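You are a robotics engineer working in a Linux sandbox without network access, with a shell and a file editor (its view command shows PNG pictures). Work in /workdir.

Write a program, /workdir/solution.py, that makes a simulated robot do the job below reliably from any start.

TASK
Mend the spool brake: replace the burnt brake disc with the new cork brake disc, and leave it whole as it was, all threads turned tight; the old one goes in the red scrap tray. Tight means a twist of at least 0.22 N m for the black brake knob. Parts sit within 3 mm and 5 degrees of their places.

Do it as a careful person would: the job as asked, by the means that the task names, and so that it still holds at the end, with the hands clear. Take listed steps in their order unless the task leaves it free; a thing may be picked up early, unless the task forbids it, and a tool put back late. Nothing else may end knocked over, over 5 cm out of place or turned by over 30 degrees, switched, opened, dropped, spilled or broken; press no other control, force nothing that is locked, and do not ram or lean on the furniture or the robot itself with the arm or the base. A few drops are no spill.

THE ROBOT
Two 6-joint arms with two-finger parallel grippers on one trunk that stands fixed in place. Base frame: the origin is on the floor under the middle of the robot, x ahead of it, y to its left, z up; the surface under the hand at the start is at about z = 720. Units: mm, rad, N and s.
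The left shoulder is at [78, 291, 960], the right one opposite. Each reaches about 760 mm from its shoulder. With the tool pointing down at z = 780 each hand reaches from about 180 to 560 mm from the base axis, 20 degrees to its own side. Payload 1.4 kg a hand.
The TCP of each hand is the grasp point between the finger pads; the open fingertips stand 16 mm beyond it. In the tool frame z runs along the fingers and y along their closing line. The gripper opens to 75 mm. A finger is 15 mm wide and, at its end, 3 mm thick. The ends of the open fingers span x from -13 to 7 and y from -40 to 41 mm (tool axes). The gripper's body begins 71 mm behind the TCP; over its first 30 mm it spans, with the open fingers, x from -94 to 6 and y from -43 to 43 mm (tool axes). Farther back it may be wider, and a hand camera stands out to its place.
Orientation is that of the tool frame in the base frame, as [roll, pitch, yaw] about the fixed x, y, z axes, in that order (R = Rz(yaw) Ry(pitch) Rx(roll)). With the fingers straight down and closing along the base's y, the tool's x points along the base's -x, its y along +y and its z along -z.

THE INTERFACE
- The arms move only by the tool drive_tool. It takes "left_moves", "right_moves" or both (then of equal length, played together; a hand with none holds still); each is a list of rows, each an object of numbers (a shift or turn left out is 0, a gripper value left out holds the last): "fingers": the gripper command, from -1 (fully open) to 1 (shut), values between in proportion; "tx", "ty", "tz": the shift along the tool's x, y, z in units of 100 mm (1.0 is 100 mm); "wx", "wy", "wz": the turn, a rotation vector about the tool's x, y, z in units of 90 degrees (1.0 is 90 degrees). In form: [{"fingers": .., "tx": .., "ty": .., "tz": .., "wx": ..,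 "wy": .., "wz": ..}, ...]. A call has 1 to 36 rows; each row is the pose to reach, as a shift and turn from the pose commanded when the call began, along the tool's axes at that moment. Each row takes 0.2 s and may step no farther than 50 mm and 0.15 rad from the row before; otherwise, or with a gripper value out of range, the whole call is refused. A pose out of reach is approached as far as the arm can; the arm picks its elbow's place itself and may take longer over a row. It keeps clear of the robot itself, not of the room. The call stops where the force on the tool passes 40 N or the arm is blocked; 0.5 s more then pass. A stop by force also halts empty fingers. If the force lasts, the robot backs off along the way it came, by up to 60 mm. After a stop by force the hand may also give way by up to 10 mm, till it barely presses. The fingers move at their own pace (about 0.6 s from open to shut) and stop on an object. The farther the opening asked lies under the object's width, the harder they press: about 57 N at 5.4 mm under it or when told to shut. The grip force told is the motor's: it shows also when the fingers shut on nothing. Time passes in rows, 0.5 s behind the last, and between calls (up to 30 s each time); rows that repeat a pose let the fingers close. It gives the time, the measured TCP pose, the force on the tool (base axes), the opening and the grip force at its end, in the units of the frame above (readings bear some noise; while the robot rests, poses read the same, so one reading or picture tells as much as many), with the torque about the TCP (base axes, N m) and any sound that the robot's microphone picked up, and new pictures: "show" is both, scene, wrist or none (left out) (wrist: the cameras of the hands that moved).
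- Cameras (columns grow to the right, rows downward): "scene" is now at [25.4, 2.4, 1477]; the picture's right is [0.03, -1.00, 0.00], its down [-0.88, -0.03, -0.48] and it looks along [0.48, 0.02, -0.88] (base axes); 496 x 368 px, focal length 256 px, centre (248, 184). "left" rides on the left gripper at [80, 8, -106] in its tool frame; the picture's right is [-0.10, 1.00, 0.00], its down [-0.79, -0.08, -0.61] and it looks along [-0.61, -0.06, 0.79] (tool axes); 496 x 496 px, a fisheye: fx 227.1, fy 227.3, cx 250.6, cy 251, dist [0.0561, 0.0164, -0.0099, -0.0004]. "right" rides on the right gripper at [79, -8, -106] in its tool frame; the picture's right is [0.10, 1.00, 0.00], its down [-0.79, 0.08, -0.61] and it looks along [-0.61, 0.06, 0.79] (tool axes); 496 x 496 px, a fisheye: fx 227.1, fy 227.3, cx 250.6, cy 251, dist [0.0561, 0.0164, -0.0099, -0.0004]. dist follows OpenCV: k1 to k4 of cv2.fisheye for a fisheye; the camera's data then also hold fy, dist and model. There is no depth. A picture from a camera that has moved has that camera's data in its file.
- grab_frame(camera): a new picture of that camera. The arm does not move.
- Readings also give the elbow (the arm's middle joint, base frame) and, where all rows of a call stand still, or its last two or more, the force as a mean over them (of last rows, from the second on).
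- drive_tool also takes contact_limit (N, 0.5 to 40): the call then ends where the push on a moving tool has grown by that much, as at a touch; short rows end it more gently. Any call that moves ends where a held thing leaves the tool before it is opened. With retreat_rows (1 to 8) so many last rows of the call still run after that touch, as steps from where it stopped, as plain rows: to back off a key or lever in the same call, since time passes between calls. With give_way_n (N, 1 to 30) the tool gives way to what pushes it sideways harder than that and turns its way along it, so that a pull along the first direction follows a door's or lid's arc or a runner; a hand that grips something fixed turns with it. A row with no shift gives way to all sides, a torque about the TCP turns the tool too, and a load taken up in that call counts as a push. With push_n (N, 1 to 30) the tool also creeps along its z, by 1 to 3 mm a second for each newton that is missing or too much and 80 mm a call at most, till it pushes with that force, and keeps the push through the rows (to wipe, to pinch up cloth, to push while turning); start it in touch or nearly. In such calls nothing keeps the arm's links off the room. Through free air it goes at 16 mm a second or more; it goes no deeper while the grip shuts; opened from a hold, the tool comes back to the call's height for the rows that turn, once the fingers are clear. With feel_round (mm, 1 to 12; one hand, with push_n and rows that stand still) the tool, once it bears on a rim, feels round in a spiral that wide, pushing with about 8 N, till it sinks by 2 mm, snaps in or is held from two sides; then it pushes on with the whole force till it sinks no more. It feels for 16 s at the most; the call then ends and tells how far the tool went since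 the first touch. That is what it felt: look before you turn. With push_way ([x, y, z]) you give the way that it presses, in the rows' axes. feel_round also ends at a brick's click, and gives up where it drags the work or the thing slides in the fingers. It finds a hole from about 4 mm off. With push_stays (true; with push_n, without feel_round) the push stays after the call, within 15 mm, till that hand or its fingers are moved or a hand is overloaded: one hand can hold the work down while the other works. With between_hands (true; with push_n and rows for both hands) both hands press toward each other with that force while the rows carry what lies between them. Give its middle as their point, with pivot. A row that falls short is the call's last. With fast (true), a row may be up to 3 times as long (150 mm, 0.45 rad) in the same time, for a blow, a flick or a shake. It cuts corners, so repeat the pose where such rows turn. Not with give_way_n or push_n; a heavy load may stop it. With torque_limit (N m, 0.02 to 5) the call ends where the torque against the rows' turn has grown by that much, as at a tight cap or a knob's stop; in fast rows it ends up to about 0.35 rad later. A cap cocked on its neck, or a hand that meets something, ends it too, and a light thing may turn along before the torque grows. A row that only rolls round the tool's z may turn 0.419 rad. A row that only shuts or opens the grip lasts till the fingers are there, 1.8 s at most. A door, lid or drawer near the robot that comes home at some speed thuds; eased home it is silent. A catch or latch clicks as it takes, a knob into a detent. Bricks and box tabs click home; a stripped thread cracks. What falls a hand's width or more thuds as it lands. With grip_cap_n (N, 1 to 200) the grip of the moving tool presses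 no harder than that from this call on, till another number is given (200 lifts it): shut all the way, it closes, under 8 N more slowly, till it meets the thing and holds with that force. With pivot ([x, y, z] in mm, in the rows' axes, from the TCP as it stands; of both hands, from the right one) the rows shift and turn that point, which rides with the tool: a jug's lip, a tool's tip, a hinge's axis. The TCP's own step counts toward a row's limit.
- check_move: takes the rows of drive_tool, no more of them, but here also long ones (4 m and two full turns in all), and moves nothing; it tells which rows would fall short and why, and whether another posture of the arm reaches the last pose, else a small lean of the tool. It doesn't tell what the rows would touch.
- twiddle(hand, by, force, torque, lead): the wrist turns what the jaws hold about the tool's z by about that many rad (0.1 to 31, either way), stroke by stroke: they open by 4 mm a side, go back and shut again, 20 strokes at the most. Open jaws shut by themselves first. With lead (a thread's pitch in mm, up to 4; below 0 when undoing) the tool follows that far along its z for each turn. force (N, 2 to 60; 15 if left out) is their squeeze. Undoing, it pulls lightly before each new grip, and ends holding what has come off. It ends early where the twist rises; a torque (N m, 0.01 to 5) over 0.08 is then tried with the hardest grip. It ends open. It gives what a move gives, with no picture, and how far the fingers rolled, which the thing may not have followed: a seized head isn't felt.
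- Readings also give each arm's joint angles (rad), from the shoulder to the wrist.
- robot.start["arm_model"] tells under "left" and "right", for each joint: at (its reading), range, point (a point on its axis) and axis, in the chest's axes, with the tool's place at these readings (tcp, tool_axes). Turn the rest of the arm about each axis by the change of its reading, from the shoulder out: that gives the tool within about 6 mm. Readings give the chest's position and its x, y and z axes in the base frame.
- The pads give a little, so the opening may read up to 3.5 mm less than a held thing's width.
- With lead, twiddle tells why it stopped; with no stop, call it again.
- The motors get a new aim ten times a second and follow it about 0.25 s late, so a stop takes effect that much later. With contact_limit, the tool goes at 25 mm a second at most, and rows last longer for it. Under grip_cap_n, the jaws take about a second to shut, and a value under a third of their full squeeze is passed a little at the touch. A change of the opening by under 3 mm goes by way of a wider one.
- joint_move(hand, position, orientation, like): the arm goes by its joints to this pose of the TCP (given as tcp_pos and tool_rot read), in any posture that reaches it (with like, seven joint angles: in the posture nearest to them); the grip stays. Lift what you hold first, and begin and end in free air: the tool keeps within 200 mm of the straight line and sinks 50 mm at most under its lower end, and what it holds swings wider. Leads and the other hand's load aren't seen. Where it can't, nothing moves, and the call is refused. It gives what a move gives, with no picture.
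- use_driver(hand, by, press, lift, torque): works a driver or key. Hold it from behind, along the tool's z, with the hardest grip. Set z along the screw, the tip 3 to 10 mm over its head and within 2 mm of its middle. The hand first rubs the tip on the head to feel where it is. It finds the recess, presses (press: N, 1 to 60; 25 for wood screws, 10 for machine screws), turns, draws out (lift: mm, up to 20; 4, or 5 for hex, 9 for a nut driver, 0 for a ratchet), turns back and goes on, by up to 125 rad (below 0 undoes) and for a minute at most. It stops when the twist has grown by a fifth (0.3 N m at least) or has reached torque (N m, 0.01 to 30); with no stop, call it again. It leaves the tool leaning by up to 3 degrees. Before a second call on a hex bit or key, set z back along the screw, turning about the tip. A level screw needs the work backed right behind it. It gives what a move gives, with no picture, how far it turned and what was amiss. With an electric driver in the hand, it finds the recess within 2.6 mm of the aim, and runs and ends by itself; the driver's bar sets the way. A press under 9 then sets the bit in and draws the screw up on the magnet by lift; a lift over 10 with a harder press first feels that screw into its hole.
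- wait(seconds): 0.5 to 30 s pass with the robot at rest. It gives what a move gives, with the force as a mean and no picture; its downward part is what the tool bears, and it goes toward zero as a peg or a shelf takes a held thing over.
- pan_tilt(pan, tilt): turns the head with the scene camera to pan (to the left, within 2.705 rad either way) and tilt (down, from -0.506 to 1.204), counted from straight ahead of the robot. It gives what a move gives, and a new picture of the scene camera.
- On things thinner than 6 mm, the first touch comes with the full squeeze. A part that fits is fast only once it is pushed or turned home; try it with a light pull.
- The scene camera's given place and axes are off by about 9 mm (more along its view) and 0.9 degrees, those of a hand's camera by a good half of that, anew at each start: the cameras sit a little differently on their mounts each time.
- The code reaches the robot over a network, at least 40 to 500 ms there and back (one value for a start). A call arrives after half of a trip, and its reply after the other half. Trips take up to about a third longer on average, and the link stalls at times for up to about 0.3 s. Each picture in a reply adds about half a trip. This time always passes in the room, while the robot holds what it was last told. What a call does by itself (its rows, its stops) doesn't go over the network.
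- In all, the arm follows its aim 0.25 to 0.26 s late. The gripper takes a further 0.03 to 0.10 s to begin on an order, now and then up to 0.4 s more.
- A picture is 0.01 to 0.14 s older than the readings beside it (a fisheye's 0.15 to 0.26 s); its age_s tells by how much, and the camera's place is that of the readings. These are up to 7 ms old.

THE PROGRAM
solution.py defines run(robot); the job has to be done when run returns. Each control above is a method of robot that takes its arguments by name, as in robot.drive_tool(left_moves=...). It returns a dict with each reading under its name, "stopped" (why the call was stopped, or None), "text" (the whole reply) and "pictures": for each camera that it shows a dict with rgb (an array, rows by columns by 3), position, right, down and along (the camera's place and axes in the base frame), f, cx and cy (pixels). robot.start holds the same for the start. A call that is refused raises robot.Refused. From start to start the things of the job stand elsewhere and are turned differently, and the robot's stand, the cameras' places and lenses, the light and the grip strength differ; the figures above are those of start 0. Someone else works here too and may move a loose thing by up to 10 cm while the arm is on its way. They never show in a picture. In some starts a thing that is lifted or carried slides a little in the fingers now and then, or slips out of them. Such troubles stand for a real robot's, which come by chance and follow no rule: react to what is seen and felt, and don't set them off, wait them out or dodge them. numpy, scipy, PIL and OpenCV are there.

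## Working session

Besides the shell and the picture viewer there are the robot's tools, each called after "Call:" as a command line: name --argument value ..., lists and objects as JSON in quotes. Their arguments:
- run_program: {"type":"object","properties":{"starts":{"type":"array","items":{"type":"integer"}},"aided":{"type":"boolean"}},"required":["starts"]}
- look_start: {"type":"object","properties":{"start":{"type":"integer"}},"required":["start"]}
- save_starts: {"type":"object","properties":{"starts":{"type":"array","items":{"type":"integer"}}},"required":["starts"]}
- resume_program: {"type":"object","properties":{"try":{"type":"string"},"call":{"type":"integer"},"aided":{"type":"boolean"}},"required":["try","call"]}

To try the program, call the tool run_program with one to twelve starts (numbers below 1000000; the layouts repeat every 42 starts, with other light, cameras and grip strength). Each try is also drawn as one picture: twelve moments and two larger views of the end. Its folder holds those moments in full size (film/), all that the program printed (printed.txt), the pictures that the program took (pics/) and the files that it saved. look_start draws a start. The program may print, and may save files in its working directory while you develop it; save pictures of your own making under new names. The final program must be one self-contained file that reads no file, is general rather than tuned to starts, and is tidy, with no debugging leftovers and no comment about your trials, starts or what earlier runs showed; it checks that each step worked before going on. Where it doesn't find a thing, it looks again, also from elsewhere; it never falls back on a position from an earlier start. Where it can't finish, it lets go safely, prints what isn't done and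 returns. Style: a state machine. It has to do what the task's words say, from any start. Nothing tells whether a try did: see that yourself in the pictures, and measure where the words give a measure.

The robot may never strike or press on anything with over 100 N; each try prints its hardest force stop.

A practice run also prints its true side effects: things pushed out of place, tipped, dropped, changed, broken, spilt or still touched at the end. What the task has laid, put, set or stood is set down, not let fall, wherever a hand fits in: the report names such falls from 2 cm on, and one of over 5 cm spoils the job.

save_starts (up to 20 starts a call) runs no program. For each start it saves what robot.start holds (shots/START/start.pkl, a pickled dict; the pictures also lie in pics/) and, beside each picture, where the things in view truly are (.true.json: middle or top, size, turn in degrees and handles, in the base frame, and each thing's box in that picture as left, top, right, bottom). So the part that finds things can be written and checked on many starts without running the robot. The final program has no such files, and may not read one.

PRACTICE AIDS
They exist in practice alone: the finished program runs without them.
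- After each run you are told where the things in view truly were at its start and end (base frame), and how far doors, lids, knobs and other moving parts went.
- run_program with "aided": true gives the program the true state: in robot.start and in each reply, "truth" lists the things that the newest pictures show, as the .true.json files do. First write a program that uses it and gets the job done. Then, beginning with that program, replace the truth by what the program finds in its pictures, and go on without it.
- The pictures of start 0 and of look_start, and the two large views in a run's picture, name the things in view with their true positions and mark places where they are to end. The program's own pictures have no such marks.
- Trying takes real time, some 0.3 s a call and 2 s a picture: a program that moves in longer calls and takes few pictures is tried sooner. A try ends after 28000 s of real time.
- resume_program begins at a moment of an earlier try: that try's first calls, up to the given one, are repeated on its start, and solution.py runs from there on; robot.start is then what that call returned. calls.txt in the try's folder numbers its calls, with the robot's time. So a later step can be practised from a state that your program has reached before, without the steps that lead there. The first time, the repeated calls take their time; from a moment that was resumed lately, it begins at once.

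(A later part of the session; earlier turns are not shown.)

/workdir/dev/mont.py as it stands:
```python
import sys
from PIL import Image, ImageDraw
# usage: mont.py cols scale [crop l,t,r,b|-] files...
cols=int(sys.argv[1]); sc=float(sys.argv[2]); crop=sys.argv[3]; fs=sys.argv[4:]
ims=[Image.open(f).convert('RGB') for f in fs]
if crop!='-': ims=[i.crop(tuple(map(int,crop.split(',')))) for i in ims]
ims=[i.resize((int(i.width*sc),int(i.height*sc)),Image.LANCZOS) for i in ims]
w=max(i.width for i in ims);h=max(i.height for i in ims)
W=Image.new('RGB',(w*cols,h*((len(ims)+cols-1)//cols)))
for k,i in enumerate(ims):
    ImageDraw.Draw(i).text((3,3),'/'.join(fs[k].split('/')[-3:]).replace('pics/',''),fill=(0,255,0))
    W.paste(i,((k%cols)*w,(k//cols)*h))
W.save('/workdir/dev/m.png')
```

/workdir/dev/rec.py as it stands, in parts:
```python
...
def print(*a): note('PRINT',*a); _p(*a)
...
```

```bash
cd /workdir; cat > solution.py <<'EOF'
def run(robot):
    def show(tag, r):
        for s in ("left", "right"):
            print(tag, s, "moment", r[s + "_moment"], "width", r[s + "_width"], "rot", r[s + "_tool_rot"])
    show("gripping", robot.start)
    side = min(("left", "right"), key=lambda s: robot.start[s + "_width"])
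    show("held", robot.wait(seconds=1))
    show("open", robot.drive_tool(**{side + "_moves": [{"fingers": -0.7}] * 4}))
    show("free turn", robot.drive_tool(**{side + "_moves": [{"wz": 0.03}, {"wz": 0.06}, {"wz": 0.06}]}))
EOF
```

```text
(no output)
```

Call:
resume_program --try "060_start2202" --call 225

```text
start 2202: the program ran to its end; ended at 712 s after 3 calls; force stops 0; side effects: none; picture: runs/061_start2202/film.png
truly, at the start (base frame, mm): orange spindle stand middle [489.0, 27.0, 761.0], turned -62.0 degrees; new cork brake disc middle [360.0, 278.0, 745.0], turned -89.0 degrees; grey spool hub middle [489.0, 27.0, 762.0], turned -62.0 degrees; red spring bush middle [489.0, 27.0, 786.0], turned -62.0 degrees; black brake knob middle [489.0, 27.0, 804.0], turned -62.0 degrees; brake scrap top [363.0, -167.0, 724.0], turned -89.0 degrees; peg board middle [386.0, 236.0, 735.0], turned -89.0 degrees; red scrap tray middle [363.0, -167.0, 735.0], turned -89.0 degrees; folded blue t-shirt middle [427.0, 518.0, 749.0], turned -89.0 degrees; folded blue t-shirt middle [432.0, 522.0, 729.0], turned -91.0 degrees; blue work t-shirt middle [432.0, -442.0, 768.0]; grey laundry tray middle [410.0, -450.0, 750.0], turned 180.0 degrees
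truly, at the end (base frame, mm): orange spindle stand middle [488.0, 29.0, 761.0], turned -61.0 degrees; new cork brake disc middle [489.0, 29.0, 741.0], turned -117.0 degrees; grey spool hub middle [488.0, 30.0, 762.0], turned -60.0 degrees; red spring bush middle [488.0, 30.0, 786.0], turned -61.0 degrees; black brake knob middle [488.0, 29.0, 804.0], turned -75.0 degrees; burnt brake disc middle [370.0, -167.0, 727.0], turned -76.0 degrees; brake scrap top [363.0, -167.0, 724.0], turned -89.0 degrees; spool brake leaflet middle [735.0, 44.0, 853.0], turned -98.0 degrees; peg board middle [386.0, 236.0, 735.0], turned -89.0 degrees; red scrap tray middle [363.0, -167.0, 735.0], turned -89.0 degrees; blue work t-shirt middle [432.0, -442.0, 768.0]; grey laundry tray middle [410.0, -450.0, 750.0], turned 180.0 degrees
gripping left moment [0.18, -0.04, 0.49] width 42.0 rot [-3.109, 0.433, 2.974]
gripping right moment [0.02, -0.04, 0.02] width 75.0 rot [-3.138, 0.201, 2.342]
held left moment [0.2, 0.0, 0.44] width 42.0 rot [-3.109, 0.433, 2.969]
held right moment [0.06, -0.01, 0.0] width 75.0 rot [-3.138, 0.201, 2.342]
open left moment [0.01, 0.07, 0.02] width 63.8 rot [-3.112, 0.431, 2.923]
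open right moment [-0.01, -0.01, 0.01] width 75.0 rot [-3.138, 0.201, 2.342]
free turn left moment [0.01, 0.0, -0.01] width 63.8 rot [3.133, 0.433, 2.82]
free turn right moment [0.03, -0.01, -0.01] width 75.0 rot [-3.138, 0.201, 2.342]
```

```bash
cd /workdir; cp dev/solution_057.py solution.py; cmp solution.py runs/060_start2202/solution.py && echo restored; cat $(ls -td runs/* | head -1)/printed.txt
```

```text
restored
gripping left moment [0.18, -0.04, 0.49] width 42.0 rot [-3.109, 0.433, 2.974]
gripping right moment [0.02, -0.04, 0.02] width 75.0 rot [-3.138, 0.201, 2.342]
held left moment [0.2, 0.0, 0.44] width 42.0 rot [-3.109, 0.433, 2.969]
held right moment [0.06, -0.01, 0.0] width 75.0 rot [-3.138, 0.201, 2.342]
open left moment [0.01, 0.07, 0.02] width 63.8 rot [-3.112, 0.431, 2.923]
open right moment [-0.01, -0.01, 0.01] width 75.0 rot [-3.138, 0.201, 2.342]
free turn left moment [0.01, 0.0, -0.01] width 63.8 rot [3.133, 0.433, 2.82]
free turn right moment [0.03, -0.01, -0.01] width 75.0 rot [-3.138, 0.201, 2.342]
```

Call:
run_program --starts '[2208,2209,2210,2211,2212,2213,2214,2215,2216,2217,2218,2219]'

```text
start 2208: the program ran to its end; ended at 703 s after 242 calls; force stops 0; side effects: none; picture: runs/062_start2208/film.png
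truly, at the start (base frame, mm): orange spindle stand middle [431.0, -5.0, 761.0], turned -109.0 degrees; new cork brake disc middle [432.0, 251.0, 745.0], turned -83.0 degrees; grey spool hub middle [431.0, -5.0, 762.0], turned -109.0 degrees; red spring bush middle [431.0, -5.0, 786.0], turned -109.0 degrees; black brake knob middle [431.0, -5.0, 804.0], turned -109.0 degrees; brake scrap top [448.0, -200.0, 724.0], turned -114.0 degrees; peg board middle [462.0, 211.0, 735.0], turned -83.0 degrees; red scrap tray middle [448.0, -200.0, 735.0], turned -114.0 degrees; blue work t-shirt middle [482.0, -442.0, 768.0]; folded blue t-shirt middle [477.0, 518.0, 749.0], turned -89.0 degrees; grey laundry tray middle [460.0, -450.0, 750.0], turned 180.0 degrees; folded blue t-shirt middle [482.0, 522.0, 729.0], turned -91.0 degrees; spool brake leaflet middle [746.0, 80.0, 853.0], turned -82.0 degrees
truly, at the end (base frame, mm): orange spindle stand middle [431.0, -5.0, 761.0], turned -109.0 degrees; grey spool hub middle [431.0, -5.0, 762.0], turned -109.0 degrees; red spring bush middle [431.0, -5.0, 786.0], turned -111.0 degrees; black brake knob middle [431.0, -5.0, 804.0], turned -39.0 degrees; burnt brake disc middle [449.0, -197.0, 727.0], turned -132.0 degrees; brake scrap top [448.0, -198.0, 724.0], turned -114.0 degrees; blue work t-shirt middle [482.0, -442.0, 768.0]; folded blue t-shirt middle [477.0, 518.0, 749.0], turned -89.0 degrees; grey laundry tray middle [460.0, -450.0, 750.0], turned 180.0 degrees; folded blue t-shirt middle [482.0, 522.0, 729.0], turned -91.0 degrees; peg board middle [461.0, 211.0, 735.0], turned -83.0 degrees

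start 2209: the program ran to its end; ended at 726 s after 242 calls; force stops 0; side effects: none; picture: runs/062_start2209/film.png
truly, at the start (base frame, mm): orange spindle stand middle [327.0, -76.0, 761.0], turned -83.0 degrees; new cork brake disc middle [322.0, 171.0, 745.0], turned -95.0 degrees; grey spool hub middle [327.0, -76.0, 762.0], turned -83.0 degrees; red spring bush middle [327.0, -76.0, 786.0], turned -83.0 degrees; black brake knob middle [327.0, -76.0, 804.0], turned -83.0 degrees; brake scrap top [288.0, -307.0, 724.0], turned -89.0 degrees; peg board middle [343.0, 126.0, 735.0], turned -95.0 degrees; red scrap tray middle [288.0, -307.0, 735.0], turned -89.0 degrees; blue work t-shirt middle [382.0, -542.0, 768.0]; spool brake leaflet middle [698.0, -98.0, 853.0], turned -104.0 degrees; grey laundry tray middle [360.0, -550.0, 750.0], turned 180.0 degrees; folded blue t-shirt middle [377.0, 418.0, 749.0], turned -89.0 degrees; folded blue t-shirt middle [382.0, 422.0, 729.0], turned -91.0 degrees
truly, at the end (base frame, mm): orange spindle stand middle [327.0, -76.0, 761.0], turned -83.0 degrees; grey spool hub middle [327.0, -76.0, 762.0], turned -82.0 degrees; red spring bush middle [327.0, -76.0, 786.0], turned -85.0 degrees; black brake knob middle [327.0, -76.0, 804.0], turned -50.0 degrees; burnt brake disc middle [289.0, -315.0, 727.0], turned -127.0 degrees; brake scrap top [287.0, -316.0, 724.0], turned -89.0 degrees; blue work t-shirt middle [382.0, -542.0, 768.0]; grey laundry tray middle [360.0, -550.0, 750.0], turned 180.0 degrees; folded blue t-shirt middle [377.0, 418.0, 749.0], turned -89.0 degrees; folded blue t-shirt middle [382.0, 422.0, 729.0], turned -91.0 degrees; red scrap tray middle [287.0, -316.0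, 735.0], turned -89.0 degrees

start 2210: the program ran to its end; ended at 721 s after 244 calls; force stops 0; side effects: none; picture: runs/062_start2210/film.png
truly, at the start (base frame, mm): orange spindle stand middle [354.0, -7.0, 761.0], turned -87.0 degrees; new cork brake disc middle [374.0, 260.0, 745.0], turned -95.0 degrees; grey spool hub middle [354.0, -7.0, 762.0], turned -87.0 degrees; red spring bush middle [354.0, -7.0, 786.0], turned -87.0 degrees; black brake knob middle [354.0, -7.0, 804.0], turned -87.0 degrees; brake scrap top [351.0, -199.0, 724.0], turned -113.0 degrees; red scrap tray middle [351.0, -199.0, 735.0], turned -113.0 degrees; peg board middle [395.0, 215.0, 735.0], turned -95.0 degrees; blue work t-shirt middle [382.0, -442.0, 768.0]; grey laundry tray middle [360.0, -450.0, 750.0], turned 180.0 degrees; spool brake leaflet middle [689.0, 83.0, 853.0], turned -84.0 degrees
truly, at the end (base frame, mm): orange spindle stand middle [345.0, -1.0, 761.0], turned -79.0 degrees; grey spool hub middle [345.0, -1.0, 762.0], turned -79.0 degrees; red spring bush middle [345.0, -1.0, 786.0], turned -79.0 degrees; black brake knob middle [345.0, -1.0, 804.0], turned -38.0 degrees; burnt brake disc middle [350.0, -197.0, 727.0], turned -108.0 degrees; brake scrap top [351.0, -198.0, 724.0], turned -113.0 degrees; blue work t-shirt middle [382.0, -442.0, 768.0]; folded blue t-shirt middle [377.0, 518.0, 749.0], turned -89.0 degrees; grey laundry tray middle [360.0, -450.0, 750.0], turned 180.0 degrees; folded blue t-shirt middle [382.0, 522.0, 729.0], turned -91.0 degrees; red scrap tray middle [351.0, -198.0, 735.0], turned -113.0 degrees; peg board middle [395.0, 215.0, 735.0], turned -95.0 degrees

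start 2211: the program ran to its end; ended at 809 s after 243 calls; force stops 0; side effects: none; picture: runs/062_start2211/film.png
truly, at the start (base frame, mm): orange spindle stand middle [465.0, 0.0, 761.0], turned -72.0 degrees; new cork brake disc middle [456.0, 253.0, 745.0], turned -86.0 degrees; grey spool hub middle [465.0, 0.0, 762.0], turned -72.0 degrees; red spring bush middle [465.0, 0.0, 786.0], turned -72.0 degrees; black brake knob middle [465.0, 0.0, 804.0], turned -72.0 degrees; brake scrap top [488.0, -206.0, 724.0], turned -106.0 degrees; peg board middle [484.0, 212.0, 735.0], turned -86.0 degrees; red scrap tray middle [488.0, -206.0, 735.0], turned -106.0 degrees; blue work t-shirt middle [532.0, -442.0, 768.0]
truly, at the end (base frame, mm): orange spindle stand middle [465.0, 1.0, 761.0], turned -73.0 degrees; grey spool hub middle [465.0, 1.0, 762.0], turned -80.0 degrees; red spring bush middle [465.0, 1.0, 786.0], turned -72.0 degrees; black brake knob middle [465.0, 1.0, 804.0], turned -2.0 degrees; burnt brake disc middle [487.0, -207.0, 727.0], turned -97.0 degrees; brake scrap top [488.0, -206.0, 724.0], turned -106.0 degrees; blue work t-shirt middle [532.0, -442.0, 768.0]; grey laundry tray middle [510.0, -450.0, 750.0], turned 180.0 degrees; folded blue t-shirt middle [527.0, 517.0, 749.0], turned -89.0 degrees; folded blue t-shirt middle [532.0, 522.0, 729.0], turned -91.0 degrees; peg board middle [484.0, 212.0, 735.0], turned -86.0 degrees

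start 2212: the program ran to its end; ended at 740 s after 245 calls; force stops 0; side effects: none; picture: runs/062_start2212/film.png
truly, at the start (base frame, mm): orange spindle stand middle [491.0, -71.0, 761.0], turned -48.0 degrees; new cork brake disc middle [482.0, 220.0, 745.0], turned -92.0 degrees; grey spool hub middle [491.0, -71.0, 762.0], turned -48.0 degrees; red spring bush middle [491.0, -71.0, 786.0], turned -48.0 degrees; black brake knob middle [491.0, -71.0, 804.0], turned -48.0 degrees; brake scrap top [452.0, -258.0, 724.0], turned -91.0 degrees; red scrap tray middle [452.0, -258.0, 735.0], turned -91.0 degrees; blue work t-shirt middle [482.0, -492.0, 768.0]; peg board middle [505.0, 176.0, 735.0], turned -92.0 degrees; grey laundry tray middle [460.0, -500.0, 750.0], turned 180.0 degrees; spool brake leaflet middle [769.0, -113.0, 853.0], turned -92.0 degrees
truly, at the end (base frame, mm): orange spindle stand middle [491.0, -71.0, 761.0], turned -48.0 degrees; new cork brake disc middle [491.0, -71.0, 741.0], turned -134.0 degrees; grey spool hub middle [491.0, -71.0, 762.0], turned -48.0 degrees; red spring bush middle [491.0, -71.0, 786.0], turned -48.0 degrees; black brake knob middle [491.0, -71.0, 804.0], turned 9.0 degrees; burnt brake disc middle [455.0, -261.0, 727.0], turned -70.0 degrees; brake scrap top [453.0, -261.0, 724.0], turned -91.0 degrees; blue work t-shirt middle [482.0, -492.0, 768.0]; grey laundry tray middle [460.0, -500.0, 750.0], turned 180.0 degrees; folded blue t-shirt middle [477.0, 468.0, 749.0], turned -89.0 degrees; folded blue t-shirt middle [482.0, 472.0, 729.0], turned -91.0 degrees; red scrap tray middle [453.0, -261.0, 735.0], turned -91.0 degrees

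start 2213: the program ran to its end; ended at 678 s after 228 calls; force stops 0; side effects: none; picture: runs/062_start2213/film.png
truly, at the start (base frame, mm): orange spindle stand middle [422.0, -89.0, 761.0], turned -115.0 degrees; new cork brake disc middle [313.0, 179.0, 745.0], turned -89.0 degrees; grey spool hub middle [422.0, -89.0, 762.0], turned -115.0 degrees; red spring bush middle [422.0, -89.0, 786.0], turned -115.0 degrees; black brake knob middle [422.0, -89.0, 804.0], turned -115.0 degrees; brake scrap top [410.0, -279.0, 724.0], turned -98.0 degrees; peg board middle [339.0, 137.0, 735.0], turned -89.0 degrees; red scrap tray middle [410.0, -279.0, 735.0], turned -98.0 degrees; blue work t-shirt middle [382.0, -492.0, 768.0]; spool brake leaflet middle [673.0, -127.0, 853.0], turned -98.0 degrees; grey laundry tray middle [360.0, -500.0, 750.0], turned 180.0 degrees
truly, at the end (base frame, mm): orange spindle stand middle [421.0, -89.0, 761.0], turned -115.0 degrees; new cork brake disc middle [421.0, -89.0, 741.0], turned -110.0 degrees; grey spool hub middle [421.0, -90.0, 762.0], turned -115.0 degrees; red spring bush middle [421.0, -89.0, 786.0], turned -117.0 degrees; black brake knob middle [421.0, -89.0, 804.0], turned -105.0 degrees; burnt brake disc middle [410.0, -279.0, 727.0], turned -141.0 degrees; brake scrap top [410.0, -280.0, 724.0], turned -98.0 degrees; blue work t-shirt middle [382.0, -492.0, 768.0]; folded blue t-shirt middle [377.0, 468.0, 749.0], turned -89.0 degrees; grey laundry tray middle [360.0, -500.0, 750.0], turned 180.0 degrees; folded blue t-shirt middle [382.0, 472.0, 729.0], turned -91.0 degrees; red scrap tray middle [410.0, -280.0, 735.0], turned -98.0 degrees; peg board middle [339.0, 137.0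, 735.0], turned -89.0 degrees

start 2214: the program ran to its end; ended at 726 s after 234 calls; force stops 0; side effects: none; picture: runs/062_start2214/film.png
truly, at the start (base frame, mm): orange spindle stand middle [414.0, -92.0, 761.0], turned -45.0 degrees; new cork brake disc middle [360.0, 188.0, 745.0], turned -88.0 degrees; grey spool hub middle [414.0, -92.0, 762.0], turned -45.0 degrees; red spring bush middle [414.0, -92.0, 786.0], turned -45.0 degrees; black brake knob middle [414.0, -92.0, 804.0], turned -45.0 degrees; brake scrap top [377.0, -301.0, 724.0], turned -110.0 degrees; peg board middle [387.0, 146.0, 735.0], turned -88.0 degrees; red scrap tray middle [377.0, -301.0, 735.0], turned -110.0 degrees; folded blue t-shirt middle [377.0, 418.0, 749.0], turned -89.0 degrees; folded blue t-shirt middle [382.0, 422.0, 729.0], turned -91.0 degrees; blue work t-shirt middle [382.0, -542.0, 768.0]; grey laundry tray middle [360.0, -550.0, 750.0], turned 180.0 degrees; spool brake leaflet middle [689.0, -100.0, 853.0], turned -95.0 degrees
truly, at the end (base frame, mm): orange spindle stand middle [414.0, -92.0, 761.0], turned -45.0 degrees; new cork brake disc middle [414.0, -92.0, 741.0], turned -115.0 degrees; grey spool hub middle [414.0, -93.0, 762.0], turned -45.0 degrees; red spring bush middle [414.0, -93.0, 786.0], turned -46.0 degrees; black brake knob middle [414.0, -92.0, 804.0], turned 2.0 degrees; burnt brake disc middle [377.0, -294.0, 727.0], turned -90.0 degrees; brake scrap top [381.0, -292.0, 724.0], turned -111.0 degrees; blue work t-shirt middle [382.0, -542.0, 768.0]; grey laundry tray middle [360.0, -550.0, 750.0], turned 180.0 degrees; folded blue t-shirt middle [377.0, 418.0, 749.0], turned -89.0 degrees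; folded blue t-shirt middle [382.0, 422.0, 729.0], turned -91.0 degrees; red scrap tray middle [381.0, -292.0, 735.0], turned -111.0 degrees

start 2215: the program ran to its end; ended at 716 s after 240 calls; force stops 0; side effects: none; picture: runs/062_start2215/film.png
truly, at the start (base frame, mm): orange spindle stand middle [380.0, -114.0, 761.0], turned -134.0 degrees; new cork brake disc middle [309.0, 153.0, 745.0], turned -95.0 degrees; grey spool hub middle [380.0, -114.0, 762.0], turned -134.0 degrees; red spring bush middle [380.0, -114.0, 786.0], turned -134.0 degrees; black brake knob middle [380.0, -114.0, 804.0], turned -134.0 degrees; brake scrap top [363.0, -328.0, 724.0], turned -102.0 degrees; peg board middle [330.0, 108.0, 735.0], turned -95.0 degrees; red scrap tray middle [363.0, -328.0, 735.0], turned -102.0 degrees; blue work t-shirt middle [382.0, -542.0, 768.0]; spool brake leaflet middle [664.0, -44.0, 853.0], turned -104.0 degrees; grey laundry tray middle [360.0, -550.0, 750.0], turned 180.0 degrees
truly, at the end (base frame, mm): orange spindle stand middle [380.0, -114.0, 761.0], turned -133.0 degrees; new cork brake disc middle [380.0, -114.0, 741.0], turned -115.0 degrees; grey spool hub middle [380.0, -114.0, 762.0], turned -134.0 degrees; red spring bush middle [380.0, -114.0, 786.0], turned -135.0 degrees; black brake knob middle [380.0, -114.0, 804.0], turned -86.0 degrees; burnt brake disc middle [366.0, -322.0, 727.0], turned -169.0 degrees; brake scrap top [364.0, -318.0, 724.0], turned -102.0 degrees; blue work t-shirt middle [382.0, -542.0, 768.0]; grey laundry tray middle [360.0, -550.0, 750.0], turned 180.0 degrees; folded blue t-shirt middle [377.0, 418.0, 749.0], turned -89.0 degrees; folded blue t-shirt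 middle [382.0, 422.0, 729.0], turned -91.0 degrees; red scrap tray middle [364.0, -318.0, 735.0], turned -102.0 degrees

start 2216: the program ran to its end; ended at 767 s after 232 calls; force stops 0; side effects: none; picture: runs/062_start2216/film.png
truly, at the start (base frame, mm): orange spindle stand middle [378.0, -45.0, 761.0], turned -113.0 degrees; new cork brake disc middle [261.0, 216.0, 745.0], turned -95.0 degrees; grey spool hub middle [378.0, -45.0, 762.0], turned -113.0 degrees; red spring bush middle [378.0, -45.0, 786.0], turned -113.0 degrees; black brake knob middle [378.0, -45.0, 804.0], turned -113.0 degrees; brake scrap top [327.0, -254.0, 724.0], turned -71.0 degrees; red scrap tray middle [327.0, -254.0, 735.0], turned -71.0 degrees; peg board middle [282.0, 171.0, 735.0], turned -95.0 degrees; spool brake leaflet middle [618.0, 26.0, 853.0], turned -85.0 degrees; blue work t-shirt middle [332.0, -492.0, 768.0]; folded blue t-shirt middle [327.0, 468.0, 749.0], turned -89.0 degrees; grey laundry tray middle [310.0, -500.0, 750.0], turned 180.0 degrees; folded blue t-shirt middle [332.0, 472.0, 729.0], turned -91.0 degrees
truly, at the end (base frame, mm): orange spindle stand middle [379.0, -46.0, 761.0], turned -113.0 degrees; grey spool hub middle [379.0, -46.0, 762.0], turned -112.0 degrees; red spring bush middle [379.0, -46.0, 786.0], turned -115.0 degrees; black brake knob middle [379.0, -46.0, 804.0], turned -125.0 degrees; burnt brake disc middle [327.0, -249.0, 727.0], turned -144.0 degrees; brake scrap top [326.0, -245.0, 724.0], turned -71.0 degrees; blue work t-shirt middle [332.0, -492.0, 768.0]; folded blue t-shirt middle [327.0, 468.0, 749.0], turned -89.0 degrees; grey laundry tray middle [310.0, -500.0, 750.0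], turned 180.0 degrees; folded blue t-shirt middle [332.0, 472.0, 729.0], turned -91.0 degrees; red scrap tray middle [326.0, -245.0, 735.0], turned -71.0 degrees; peg board middle [282.0, 171.0, 735.0], turned -95.0 degrees; red towel middle [599.0, -532.0, 735.0]

start 2217: the program ran to its end; ended at 692 s after 234 calls; force stops 0; side effects: none; picture: runs/062_start2217/film.png
truly, at the start (base frame, mm): orange spindle stand middle [403.0, 167.0, 761.0], turned 2.0 degrees; new cork brake disc middle [198.0, 384.0, 745.0], turned -45.0 degrees; grey spool hub middle [403.0, 167.0, 762.0], turned 2.0 degrees; red spring bush middle [403.0, 167.0, 786.0], turned 2.0 degrees; black brake knob middle [403.0, 167.0, 804.0], turned 2.0 degrees; brake scrap top [560.0, 27.0, 724.0], turned -43.0 degrees; peg board middle [246.0, 372.0, 735.0], turned -45.0 degrees; spool brake leaflet middle [583.0, 418.0, 853.0], turned -46.0 degrees; red scrap tray middle [560.0, 27.0, 735.0], turned -43.0 degrees; folded blue t-shirt middle [41.0, 562.0, 749.0], turned -44.0 degrees; folded blue t-shirt middle [42.0, 569.0, 729.0], turned -46.0 degrees; yellow tray middle [307.0, 732.0, 735.0], turned -135.0 degrees
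truly, at the end (base frame, mm): orange spindle stand middle [403.0, 167.0, 761.0], turned 2.0 degrees; grey spool hub middle [403.0, 167.0, 762.0], turned 2.0 degrees; red spring bush middle [403.0, 167.0, 786.0], turned 0.0 degrees; black brake knob middle [403.0, 167.0, 804.0], turned 60.0 degrees; burnt brake disc middle [555.0, 31.0, 727.0], turned -7.0 degrees; brake scrap top [563.0, 29.0, 724.0], turned -43.0 degrees; peg board middle [246.0, 372.0, 735.0], turned -45.0 degrees; folded blue t-shirt middle [41.0, 562.0, 749.0], turned -44.0 degrees; folded blue t-shirt middle [42.0, 569.0, 729.0], turned -46.0 degrees; yellow tray middle [307.0, 732.0, 735.0], turned -135.0 degrees; spool brake leaflet middle [583.0, 418.0, 853.0], turned -46.0 degrees

start 2218: the program ran to its end; ended at 770 s after 236 calls; force stops 0; side effects: none; picture: runs/062_start2218/film.png
truly, at the start (base frame, mm): orange spindle stand middle [451.0, 64.0, 761.0], turned -58.0 degrees; new cork brake disc middle [456.0, 339.0, 745.0], turned -92.0 degrees; grey spool hub middle [451.0, 64.0, 762.0], turned -58.0 degrees; red spring bush middle [451.0, 64.0, 786.0], turned -58.0 degrees; black brake knob middle [451.0, 64.0, 804.0], turned -58.0 degrees; brake scrap top [409.0, -147.0, 724.0], turned -107.0 degrees; red scrap tray middle [409.0, -147.0, 735.0], turned -107.0 degrees; peg board middle [480.0, 296.0, 735.0], turned -92.0 degrees; blue work t-shirt middle [482.0, -392.0, 768.0]; grey laundry tray middle [460.0, -400.0, 750.0], turned 180.0 degrees; folded blue t-shirt middle [477.0, 568.0, 749.0], turned -89.0 degrees; folded blue t-shirt middle [482.0, 572.0, 729.0], turned -91.0 degrees; spool brake leaflet middle [745.0, 105.0,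 853.0], turned -86.0 degrees
truly, at the end (base frame, mm): orange spindle stand middle [451.0, 64.0, 761.0], turned -58.0 degrees; grey spool hub middle [451.0, 64.0, 762.0], turned -58.0 degrees; red spring bush middle [451.0, 64.0, 786.0], turned -58.0 degrees; black brake knob middle [451.0, 64.0, 804.0], turned 8.0 degrees; burnt brake disc middle [410.0, -148.0, 727.0], turned -77.0 degrees; brake scrap top [410.0, -148.0, 724.0], turned -107.0 degrees; blue work t-shirt middle [482.0, -392.0, 768.0]; folded blue t-shirt middle [477.0, 568.0, 749.0], turned -89.0 degrees; grey laundry tray middle [460.0, -400.0, 750.0], turned 180.0 degrees; folded blue t-shirt middle [482.0, 572.0, 729.0], turned -91.0 degrees; peg board middle [480.0, 296.0, 735.0], turned -92.0 degrees

start 2219: the program ran to its end; ended at 767 s after 244 calls; force stops 0; side effects: none; picture: runs/062_start2219/film.png
truly, at the start (base frame, mm): orange spindle stand middle [408.0, 31.0, 761.0], turned -75.0 degrees; new cork brake disc middle [351.0, 270.0, 745.0], turned -89.0 degrees; grey spool hub middle [408.0, 31.0, 762.0], turned -75.0 degrees; red spring bush middle [408.0, 31.0, 786.0], turned -75.0 degrees; black brake knob middle [408.0, 31.0, 804.0], turned -75.0 degrees; brake scrap top [295.0, -154.0, 724.0], turned -77.0 degrees; peg board middle [377.0, 227.0, 735.0], turned -89.0 degrees; red scrap tray middle [295.0, -154.0, 735.0], turned -77.0 degrees; folded blue t-shirt middle [377.0, 518.0, 749.0], turned -89.0 degrees; folded blue t-shirt middle [382.0, 522.0, 729.0], turned -91.0 degrees; blue work t-shirt middle [382.0, -442.0, 768.0]
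truly, at the end (base frame, mm): orange spindle stand middle [408.0, 31.0, 761.0], turned -75.0 degrees; grey spool hub middle [409.0, 31.0, 762.0], turned -113.0 degrees; red spring bush middle [408.0, 32.0, 786.0], turned -75.0 degrees; black brake knob middle [408.0, 31.0, 804.0], turned -6.0 degrees; burnt brake disc middle [299.0, -162.0, 727.0], turned -88.0 degrees; brake scrap top [300.0, -162.0, 724.0], turned -77.0 degrees; blue work t-shirt middle [382.0, -442.0, 768.0]; folded blue t-shirt middle [377.0, 518.0, 749.0], turned -89.0 degrees; folded blue t-shirt middle [382.0, 522.0, 729.0], turned -91.0 degrees; grey laundry tray middle [360.0, -450.0, 750.0], turned 180.0 degrees; peg board middle [376.0, 227.0, 735.0], turned -89.0 degrees; red scrap tray middle [300.0, -162.0, 735.0], turned -77.0 degrees
```

Call:
run_program --starts '[2220,2221,2222,2223,2224,2225]'

```text
start 2220: the program ran to its end; ended at 736 s after 241 calls; force stops 0; side effects: none; picture: runs/063_start2220/film.png
truly, at the start (base frame, mm): orange spindle stand middle [359.0, -52.0, 761.0], turned -136.0 degrees; new cork brake disc middle [363.0, 222.0, 745.0], turned -96.0 degrees; grey spool hub middle [359.0, -52.0, 762.0], turned -136.0 degrees; red spring bush middle [359.0, -52.0, 786.0], turned -136.0 degrees; black brake knob middle [359.0, -52.0, 804.0], turned -136.0 degrees; brake scrap top [335.0, -263.0, 724.0], turned -97.0 degrees; red scrap tray middle [335.0, -263.0, 735.0], turned -97.0 degrees; peg board middle [384.0, 177.0, 735.0], turned -96.0 degrees; blue work t-shirt middle [382.0, -492.0, 768.0]; grey laundry tray middle [360.0, -500.0, 750.0], turned 180.0 degrees; spool brake leaflet middle [666.0, 52.0, 853.0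], turned -89.0 degrees
truly, at the end (base frame, mm): orange spindle stand middle [359.0, -52.0, 761.0], turned -136.0 degrees; grey spool hub middle [358.0, -51.0, 762.0], turned -130.0 degrees; red spring bush middle [359.0, -52.0, 786.0], turned -137.0 degrees; black brake knob middle [359.0, -52.0, 804.0], turned -73.0 degrees; burnt brake disc middle [333.0, -265.0, 727.0], turned -169.0 degrees; brake scrap top [335.0, -263.0, 724.0], turned -97.0 degrees; blue work t-shirt middle [382.0, -492.0, 768.0]; folded blue t-shirt middle [377.0, 468.0, 749.0], turned -89.0 degrees; grey laundry tray middle [360.0, -500.0, 750.0], turned 180.0 degrees; folded blue t-shirt middle [382.0, 472.0, 729.0], turned -91.0 degrees; red scrap tray middle [335.0, -263.0, 735.0], turned -97.0 degrees; peg board middle [384.0, 177.0, 735.0], turned -96.0 degrees

start 2221: the program ran to its end; ended at 676 s after 231 calls; force stops 0; side effects: none; picture: runs/063_start2221/film.png
truly, at the start (base frame, mm): orange spindle stand middle [454.0, -112.0, 761.0], turned -69.0 degrees; new cork brake disc middle [450.0, 152.0, 745.0], turned -85.0 degrees; grey spool hub middle [454.0, -112.0, 762.0], turned -69.0 degrees; red spring bush middle [454.0, -112.0, 786.0], turned -69.0 degrees; black brake knob middle [454.0, -112.0, 804.0], turned -69.0 degrees; brake scrap top [474.0, -303.0, 724.0], turned -86.0 degrees; peg board middle [479.0, 112.0, 735.0], turned -85.0 degrees; red scrap tray middle [474.0, -303.0, 735.0], turned -86.0 degrees
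truly, at the end (base frame, mm): orange spindle stand middle [453.0, -112.0, 761.0], turned -69.0 degrees; new cork brake disc middle [453.0, -112.0, 741.0], turned -123.0 degrees; grey spool hub middle [453.0, -112.0, 762.0], turned -69.0 degrees; red spring bush middle [453.0, -112.0, 786.0], turned -69.0 degrees; black brake knob middle [453.0, -112.0, 804.0], turned -33.0 degrees; burnt brake disc middle [476.0, -305.0, 727.0], turned -96.0 degrees; brake scrap top [474.0, -303.0, 724.0], turned -86.0 degrees; blue work t-shirt middle [482.0, -542.0, 768.0]; folded blue t-shirt middle [477.0, 418.0, 749.0], turned -89.0 degrees; grey laundry tray middle [460.0, -550.0, 750.0], turned 180.0 degrees; folded blue t-shirt middle [482.0, 422.0, 729.0], turned -91.0 degrees; red scrap tray middle [474.0, -303.0, 735.0], turned -86.0 degrees

start 2222: the program ran to its end; ended at 770 s after 243 calls; force stops 0; side effects: none; picture: runs/063_start2222/film.png
truly, at the start (base frame, mm): orange spindle stand middle [321.0, -49.0, 761.0], turned -97.0 degrees; new cork brake disc middle [297.0, 181.0, 745.0], turned -90.0 degrees; grey spool hub middle [321.0, -49.0, 762.0], turned -97.0 degrees; red spring bush middle [321.0, -49.0, 786.0], turned -97.0 degrees; black brake knob middle [321.0, -49.0, 804.0], turned -97.0 degrees; brake scrap top [312.0, -271.0, 724.0], turned -97.0 degrees; red scrap tray middle [312.0, -271.0, 735.0], turned -97.0 degrees; peg board middle [322.0, 138.0, 735.0], turned -90.0 degrees; blue work t-shirt middle [382.0, -492.0, 768.0]; spool brake leaflet middle [629.0, -17.0, 853.0], turned -106.0 degrees; grey laundry tray middle [360.0, -500.0, 750.0], turned 180.0 degrees
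truly, at the end (base frame, mm): orange spindle stand middle [321.0, -50.0, 761.0], turned -97.0 degrees; grey spool hub middle [321.0, -49.0, 762.0], turned -97.0 degrees; red spring bush middle [321.0, -49.0, 786.0], turned -121.0 degrees; black brake knob middle [321.0, -50.0, 804.0], turned -49.0 degrees; burnt brake disc middle [318.0, -278.0, 727.0], turned -135.0 degrees; brake scrap top [315.0, -280.0, 724.0], turned -97.0 degrees; blue work t-shirt middle [382.0, -492.0, 768.0]; folded blue t-shirt middle [377.0, 468.0, 749.0], turned -89.0 degrees; grey laundry tray middle [360.0, -500.0, 750.0], turned 180.0 degrees; folded blue t-shirt middle [382.0, 472.0, 729.0], turned -91.0 degrees; red scrap tray middle [315.0, -280.0, 735.0], turned -97.0 degrees; peg board middle [322.0, 138.0, 735.0], turned -90.0 degrees

start 2223: the program ran to its end; ended at 682 s after 229 calls; force stops 0; side effects: none; picture: runs/063_start2223/film.png
truly, at the start (base frame, mm): orange spindle stand middle [469.0, -102.0, 761.0], turned -73.0 degrees; new cork brake disc middle [460.0, 161.0, 745.0], turned -93.0 degrees; grey spool hub middle [469.0, -102.0, 762.0], turned -73.0 degrees; red spring bush middle [469.0, -102.0, 786.0], turned -73.0 degrees; black brake knob middle [469.0, -102.0, 804.0], turned -73.0 degrees; brake scrap top [401.0, -286.0, 724.0], turned -91.0 degrees; red scrap tray middle [401.0, -286.0, 735.0], turned -91.0 degrees; peg board middle [483.0, 117.0, 735.0], turned -93.0 degrees; blue work t-shirt middle [482.0, -542.0, 768.0]; folded blue t-shirt middle [477.0, 418.0, 749.0], turned -89.0 degrees; spool brake leaflet middle [750.0, -140.0, 853.0], turned -91.0 degrees; grey laundry tray middle [460.0, -550.0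, 750.0], turned 180.0 degrees; folded blue t-shirt middle [482.0, 422.0, 729.0], turned -91.0 degrees
truly, at the end (base frame, mm): orange spindle stand middle [469.0, -102.0, 761.0], turned -73.0 degrees; new cork brake disc middle [469.0, -102.0, 741.0], turned -119.0 degrees; grey spool hub middle [469.0, -102.0, 762.0], turned -77.0 degrees; red spring bush middle [469.0, -102.0, 786.0], turned -73.0 degrees; black brake knob middle [469.0, -102.0, 804.0], turned -22.0 degrees; burnt brake disc middle [400.0, -287.0, 727.0], turned -97.0 degrees; brake scrap top [401.0, -286.0, 724.0], turned -91.0 degrees; blue work t-shirt middle [482.0, -542.0, 768.0]; grey laundry tray middle [460.0, -550.0, 750.0], turned 180.0 degrees; folded blue t-shirt middle [477.0, 418.0, 749.0], turned -89.0 degrees; folded blue t-shirt middle [482.0, 422.0, 729.0], turned -91.0 degrees; red scrap tray middle [401.0, -286.0, 735.0], turned -91.0 degrees

start 2224: the program ran to its end; ended at 726 s after 223 calls; force stops 0; side effects: none; picture: runs/063_start2224/film.png
truly, at the start (base frame, mm): orange spindle stand middle [455.0, -94.0, 761.0], turned -111.0 degrees; new cork brake disc middle [413.0, 172.0, 745.0], turned -87.0 degrees; grey spool hub middle [455.0, -94.0, 762.0], turned -111.0 degrees; black brake knob middle [455.0, -94.0, 804.0], turned -111.0 degrees; brake scrap top [469.0, -299.0, 724.0], turned -109.0 degrees; peg board middle [440.0, 130.0, 735.0], turned -87.0 degrees; red scrap tray middle [469.0, -299.0, 735.0], turned -109.0 degrees; blue work t-shirt middle [432.0, -542.0, 768.0]; grey laundry tray middle [410.0, -550.0, 750.0], turned 180.0 degrees
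truly, at the end (base frame, mm): orange spindle stand middle [455.0, -94.0, 761.0], turned -111.0 degrees; new cork brake disc middle [455.0, -94.0, 741.0], turned -114.0 degrees; grey spool hub middle [455.0, -94.0, 762.0], turned -111.0 degrees; red spring bush middle [455.0, -94.0, 786.0], turned -108.0 degrees; black brake knob middle [455.0, -94.0, 804.0], turned -65.0 degrees; burnt brake disc middle [471.0, -302.0, 727.0], turned -139.0 degrees; brake scrap top [469.0, -299.0, 724.0], turned -109.0 degrees; blue work t-shirt middle [432.0, -542.0, 768.0]; grey laundry tray middle [410.0, -550.0, 750.0], turned 180.0 degrees; folded blue t-shirt middle [427.0, 418.0, 749.0], turned -89.0 degrees; folded blue t-shirt middle [432.0, 422.0, 729.0], turned -91.0 degrees; red scrap tray middle [469.0, -299.0, 735.0], turned -109.0 degrees

start 2225: the program ran to its end; ended at 681 s after 227 calls; force stops 0; side effects: none; picture: runs/063_start2225/film.png
truly, at the start (base frame, mm): orange spindle stand middle [364.0, -94.0, 761.0], turned -49.0 degrees; new cork brake disc middle [281.0, 172.0, 745.0], turned -99.0 degrees; grey spool hub middle [364.0, -94.0, 762.0], turned -49.0 degrees; red spring bush middle [364.0, -94.0, 786.0], turned -49.0 degrees; black brake knob middle [364.0, -94.0, 804.0], turned -49.0 degrees; brake scrap top [406.0, -337.0, 724.0], turned -100.0 degrees; peg board middle [299.0, 126.0, 735.0], turned -99.0 degrees; red scrap tray middle [406.0, -337.0, 735.0], turned -100.0 degrees; spool brake leaflet middle [589.0, -19.0, 853.0], turned -87.0 degrees; blue work t-shirt middle [332.0, -542.0, 768.0]; grey laundry tray middle [310.0, -550.0, 750.0], turned 180.0 degrees; folded blue t-shirt middle [327.0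, 418.0, 749.0], turned -89.0 degrees; folded blue t-shirt middle [332.0, 422.0, 729.0], turned -91.0 degrees
truly, at the end (base frame, mm): orange spindle stand middle [362.0, -94.0, 761.0], turned -48.0 degrees; new cork brake disc middle [362.0, -94.0, 741.0], turned -130.0 degrees; grey spool hub middle [362.0, -95.0, 762.0], turned -22.0 degrees; red spring bush middle [363.0, -94.0, 786.0], turned -37.0 degrees; black brake knob middle [362.0, -94.0, 804.0], turned 11.0 degrees; burnt brake disc middle [408.0, -337.0, 727.0], turned -116.0 degrees; brake scrap top [406.0, -338.0, 724.0], turned -100.0 degrees; blue work t-shirt middle [332.0, -542.0, 768.0]; folded blue t-shirt middle [327.0, 418.0, 749.0], turned -89.0 degrees; grey laundry tray middle [310.0, -550.0, 750.0], turned 180.0 degrees; folded blue t-shirt middle [332.0, 422.0, 729.0], turned -91.0 degrees; red scrap tray middle [406.0, -338.0, 735.0], turned -100.0 degrees; red towel middle [598.0, -582.0, 735.0]
```

```bash
cd /workdir; cmp solution.py runs/063_start2225/solution.py && echo "same as last run"; n=0; for d in runs/*; do if cmp -s solution.py $d/solution.py; then n=$((n+1)); [ -n "$(tr -d '[:space:]' < $d/printed.txt)" ] && echo "$d: $(cat $d/printed.txt)"; fi; done; echo "tries with this file: $n"; grep -nE "open\(|pickle|truth|imwrite|\.save|print\(" solution.py; python3 dev/mont.py 6 0.5 - $(for d in runs/062_* runs/063_*; do ls $d/film/11_*; done)
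```

```text
same as last run
runs/057_start2152: Gave up (the knob is not where it was). Not done: fitting the knob, tightening the knob
tries with this file: 54
1849:        print(f"Gave up ({trouble}). Not done: {undone or 'taking the hand away'}")
```

View /workdir/dev/m.png

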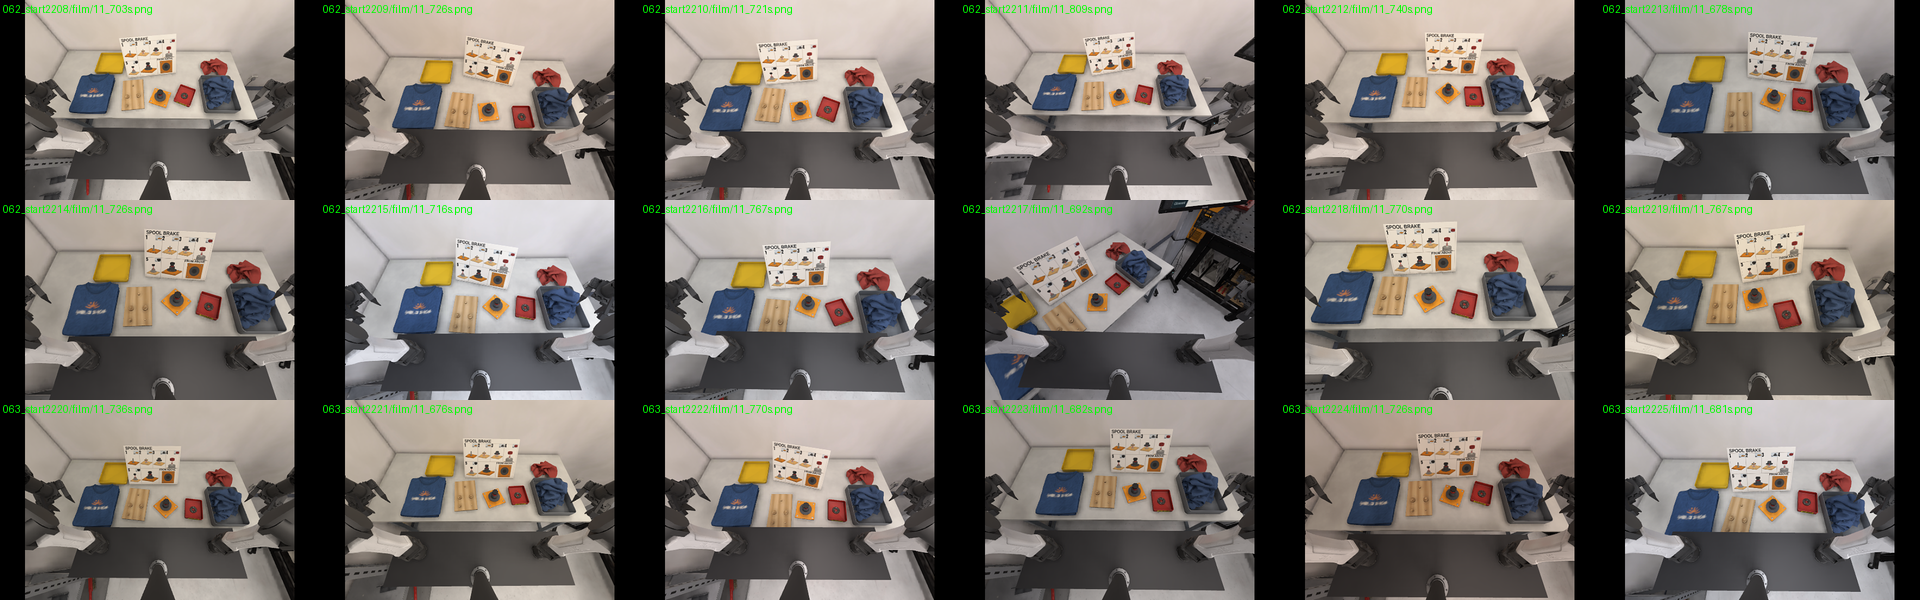

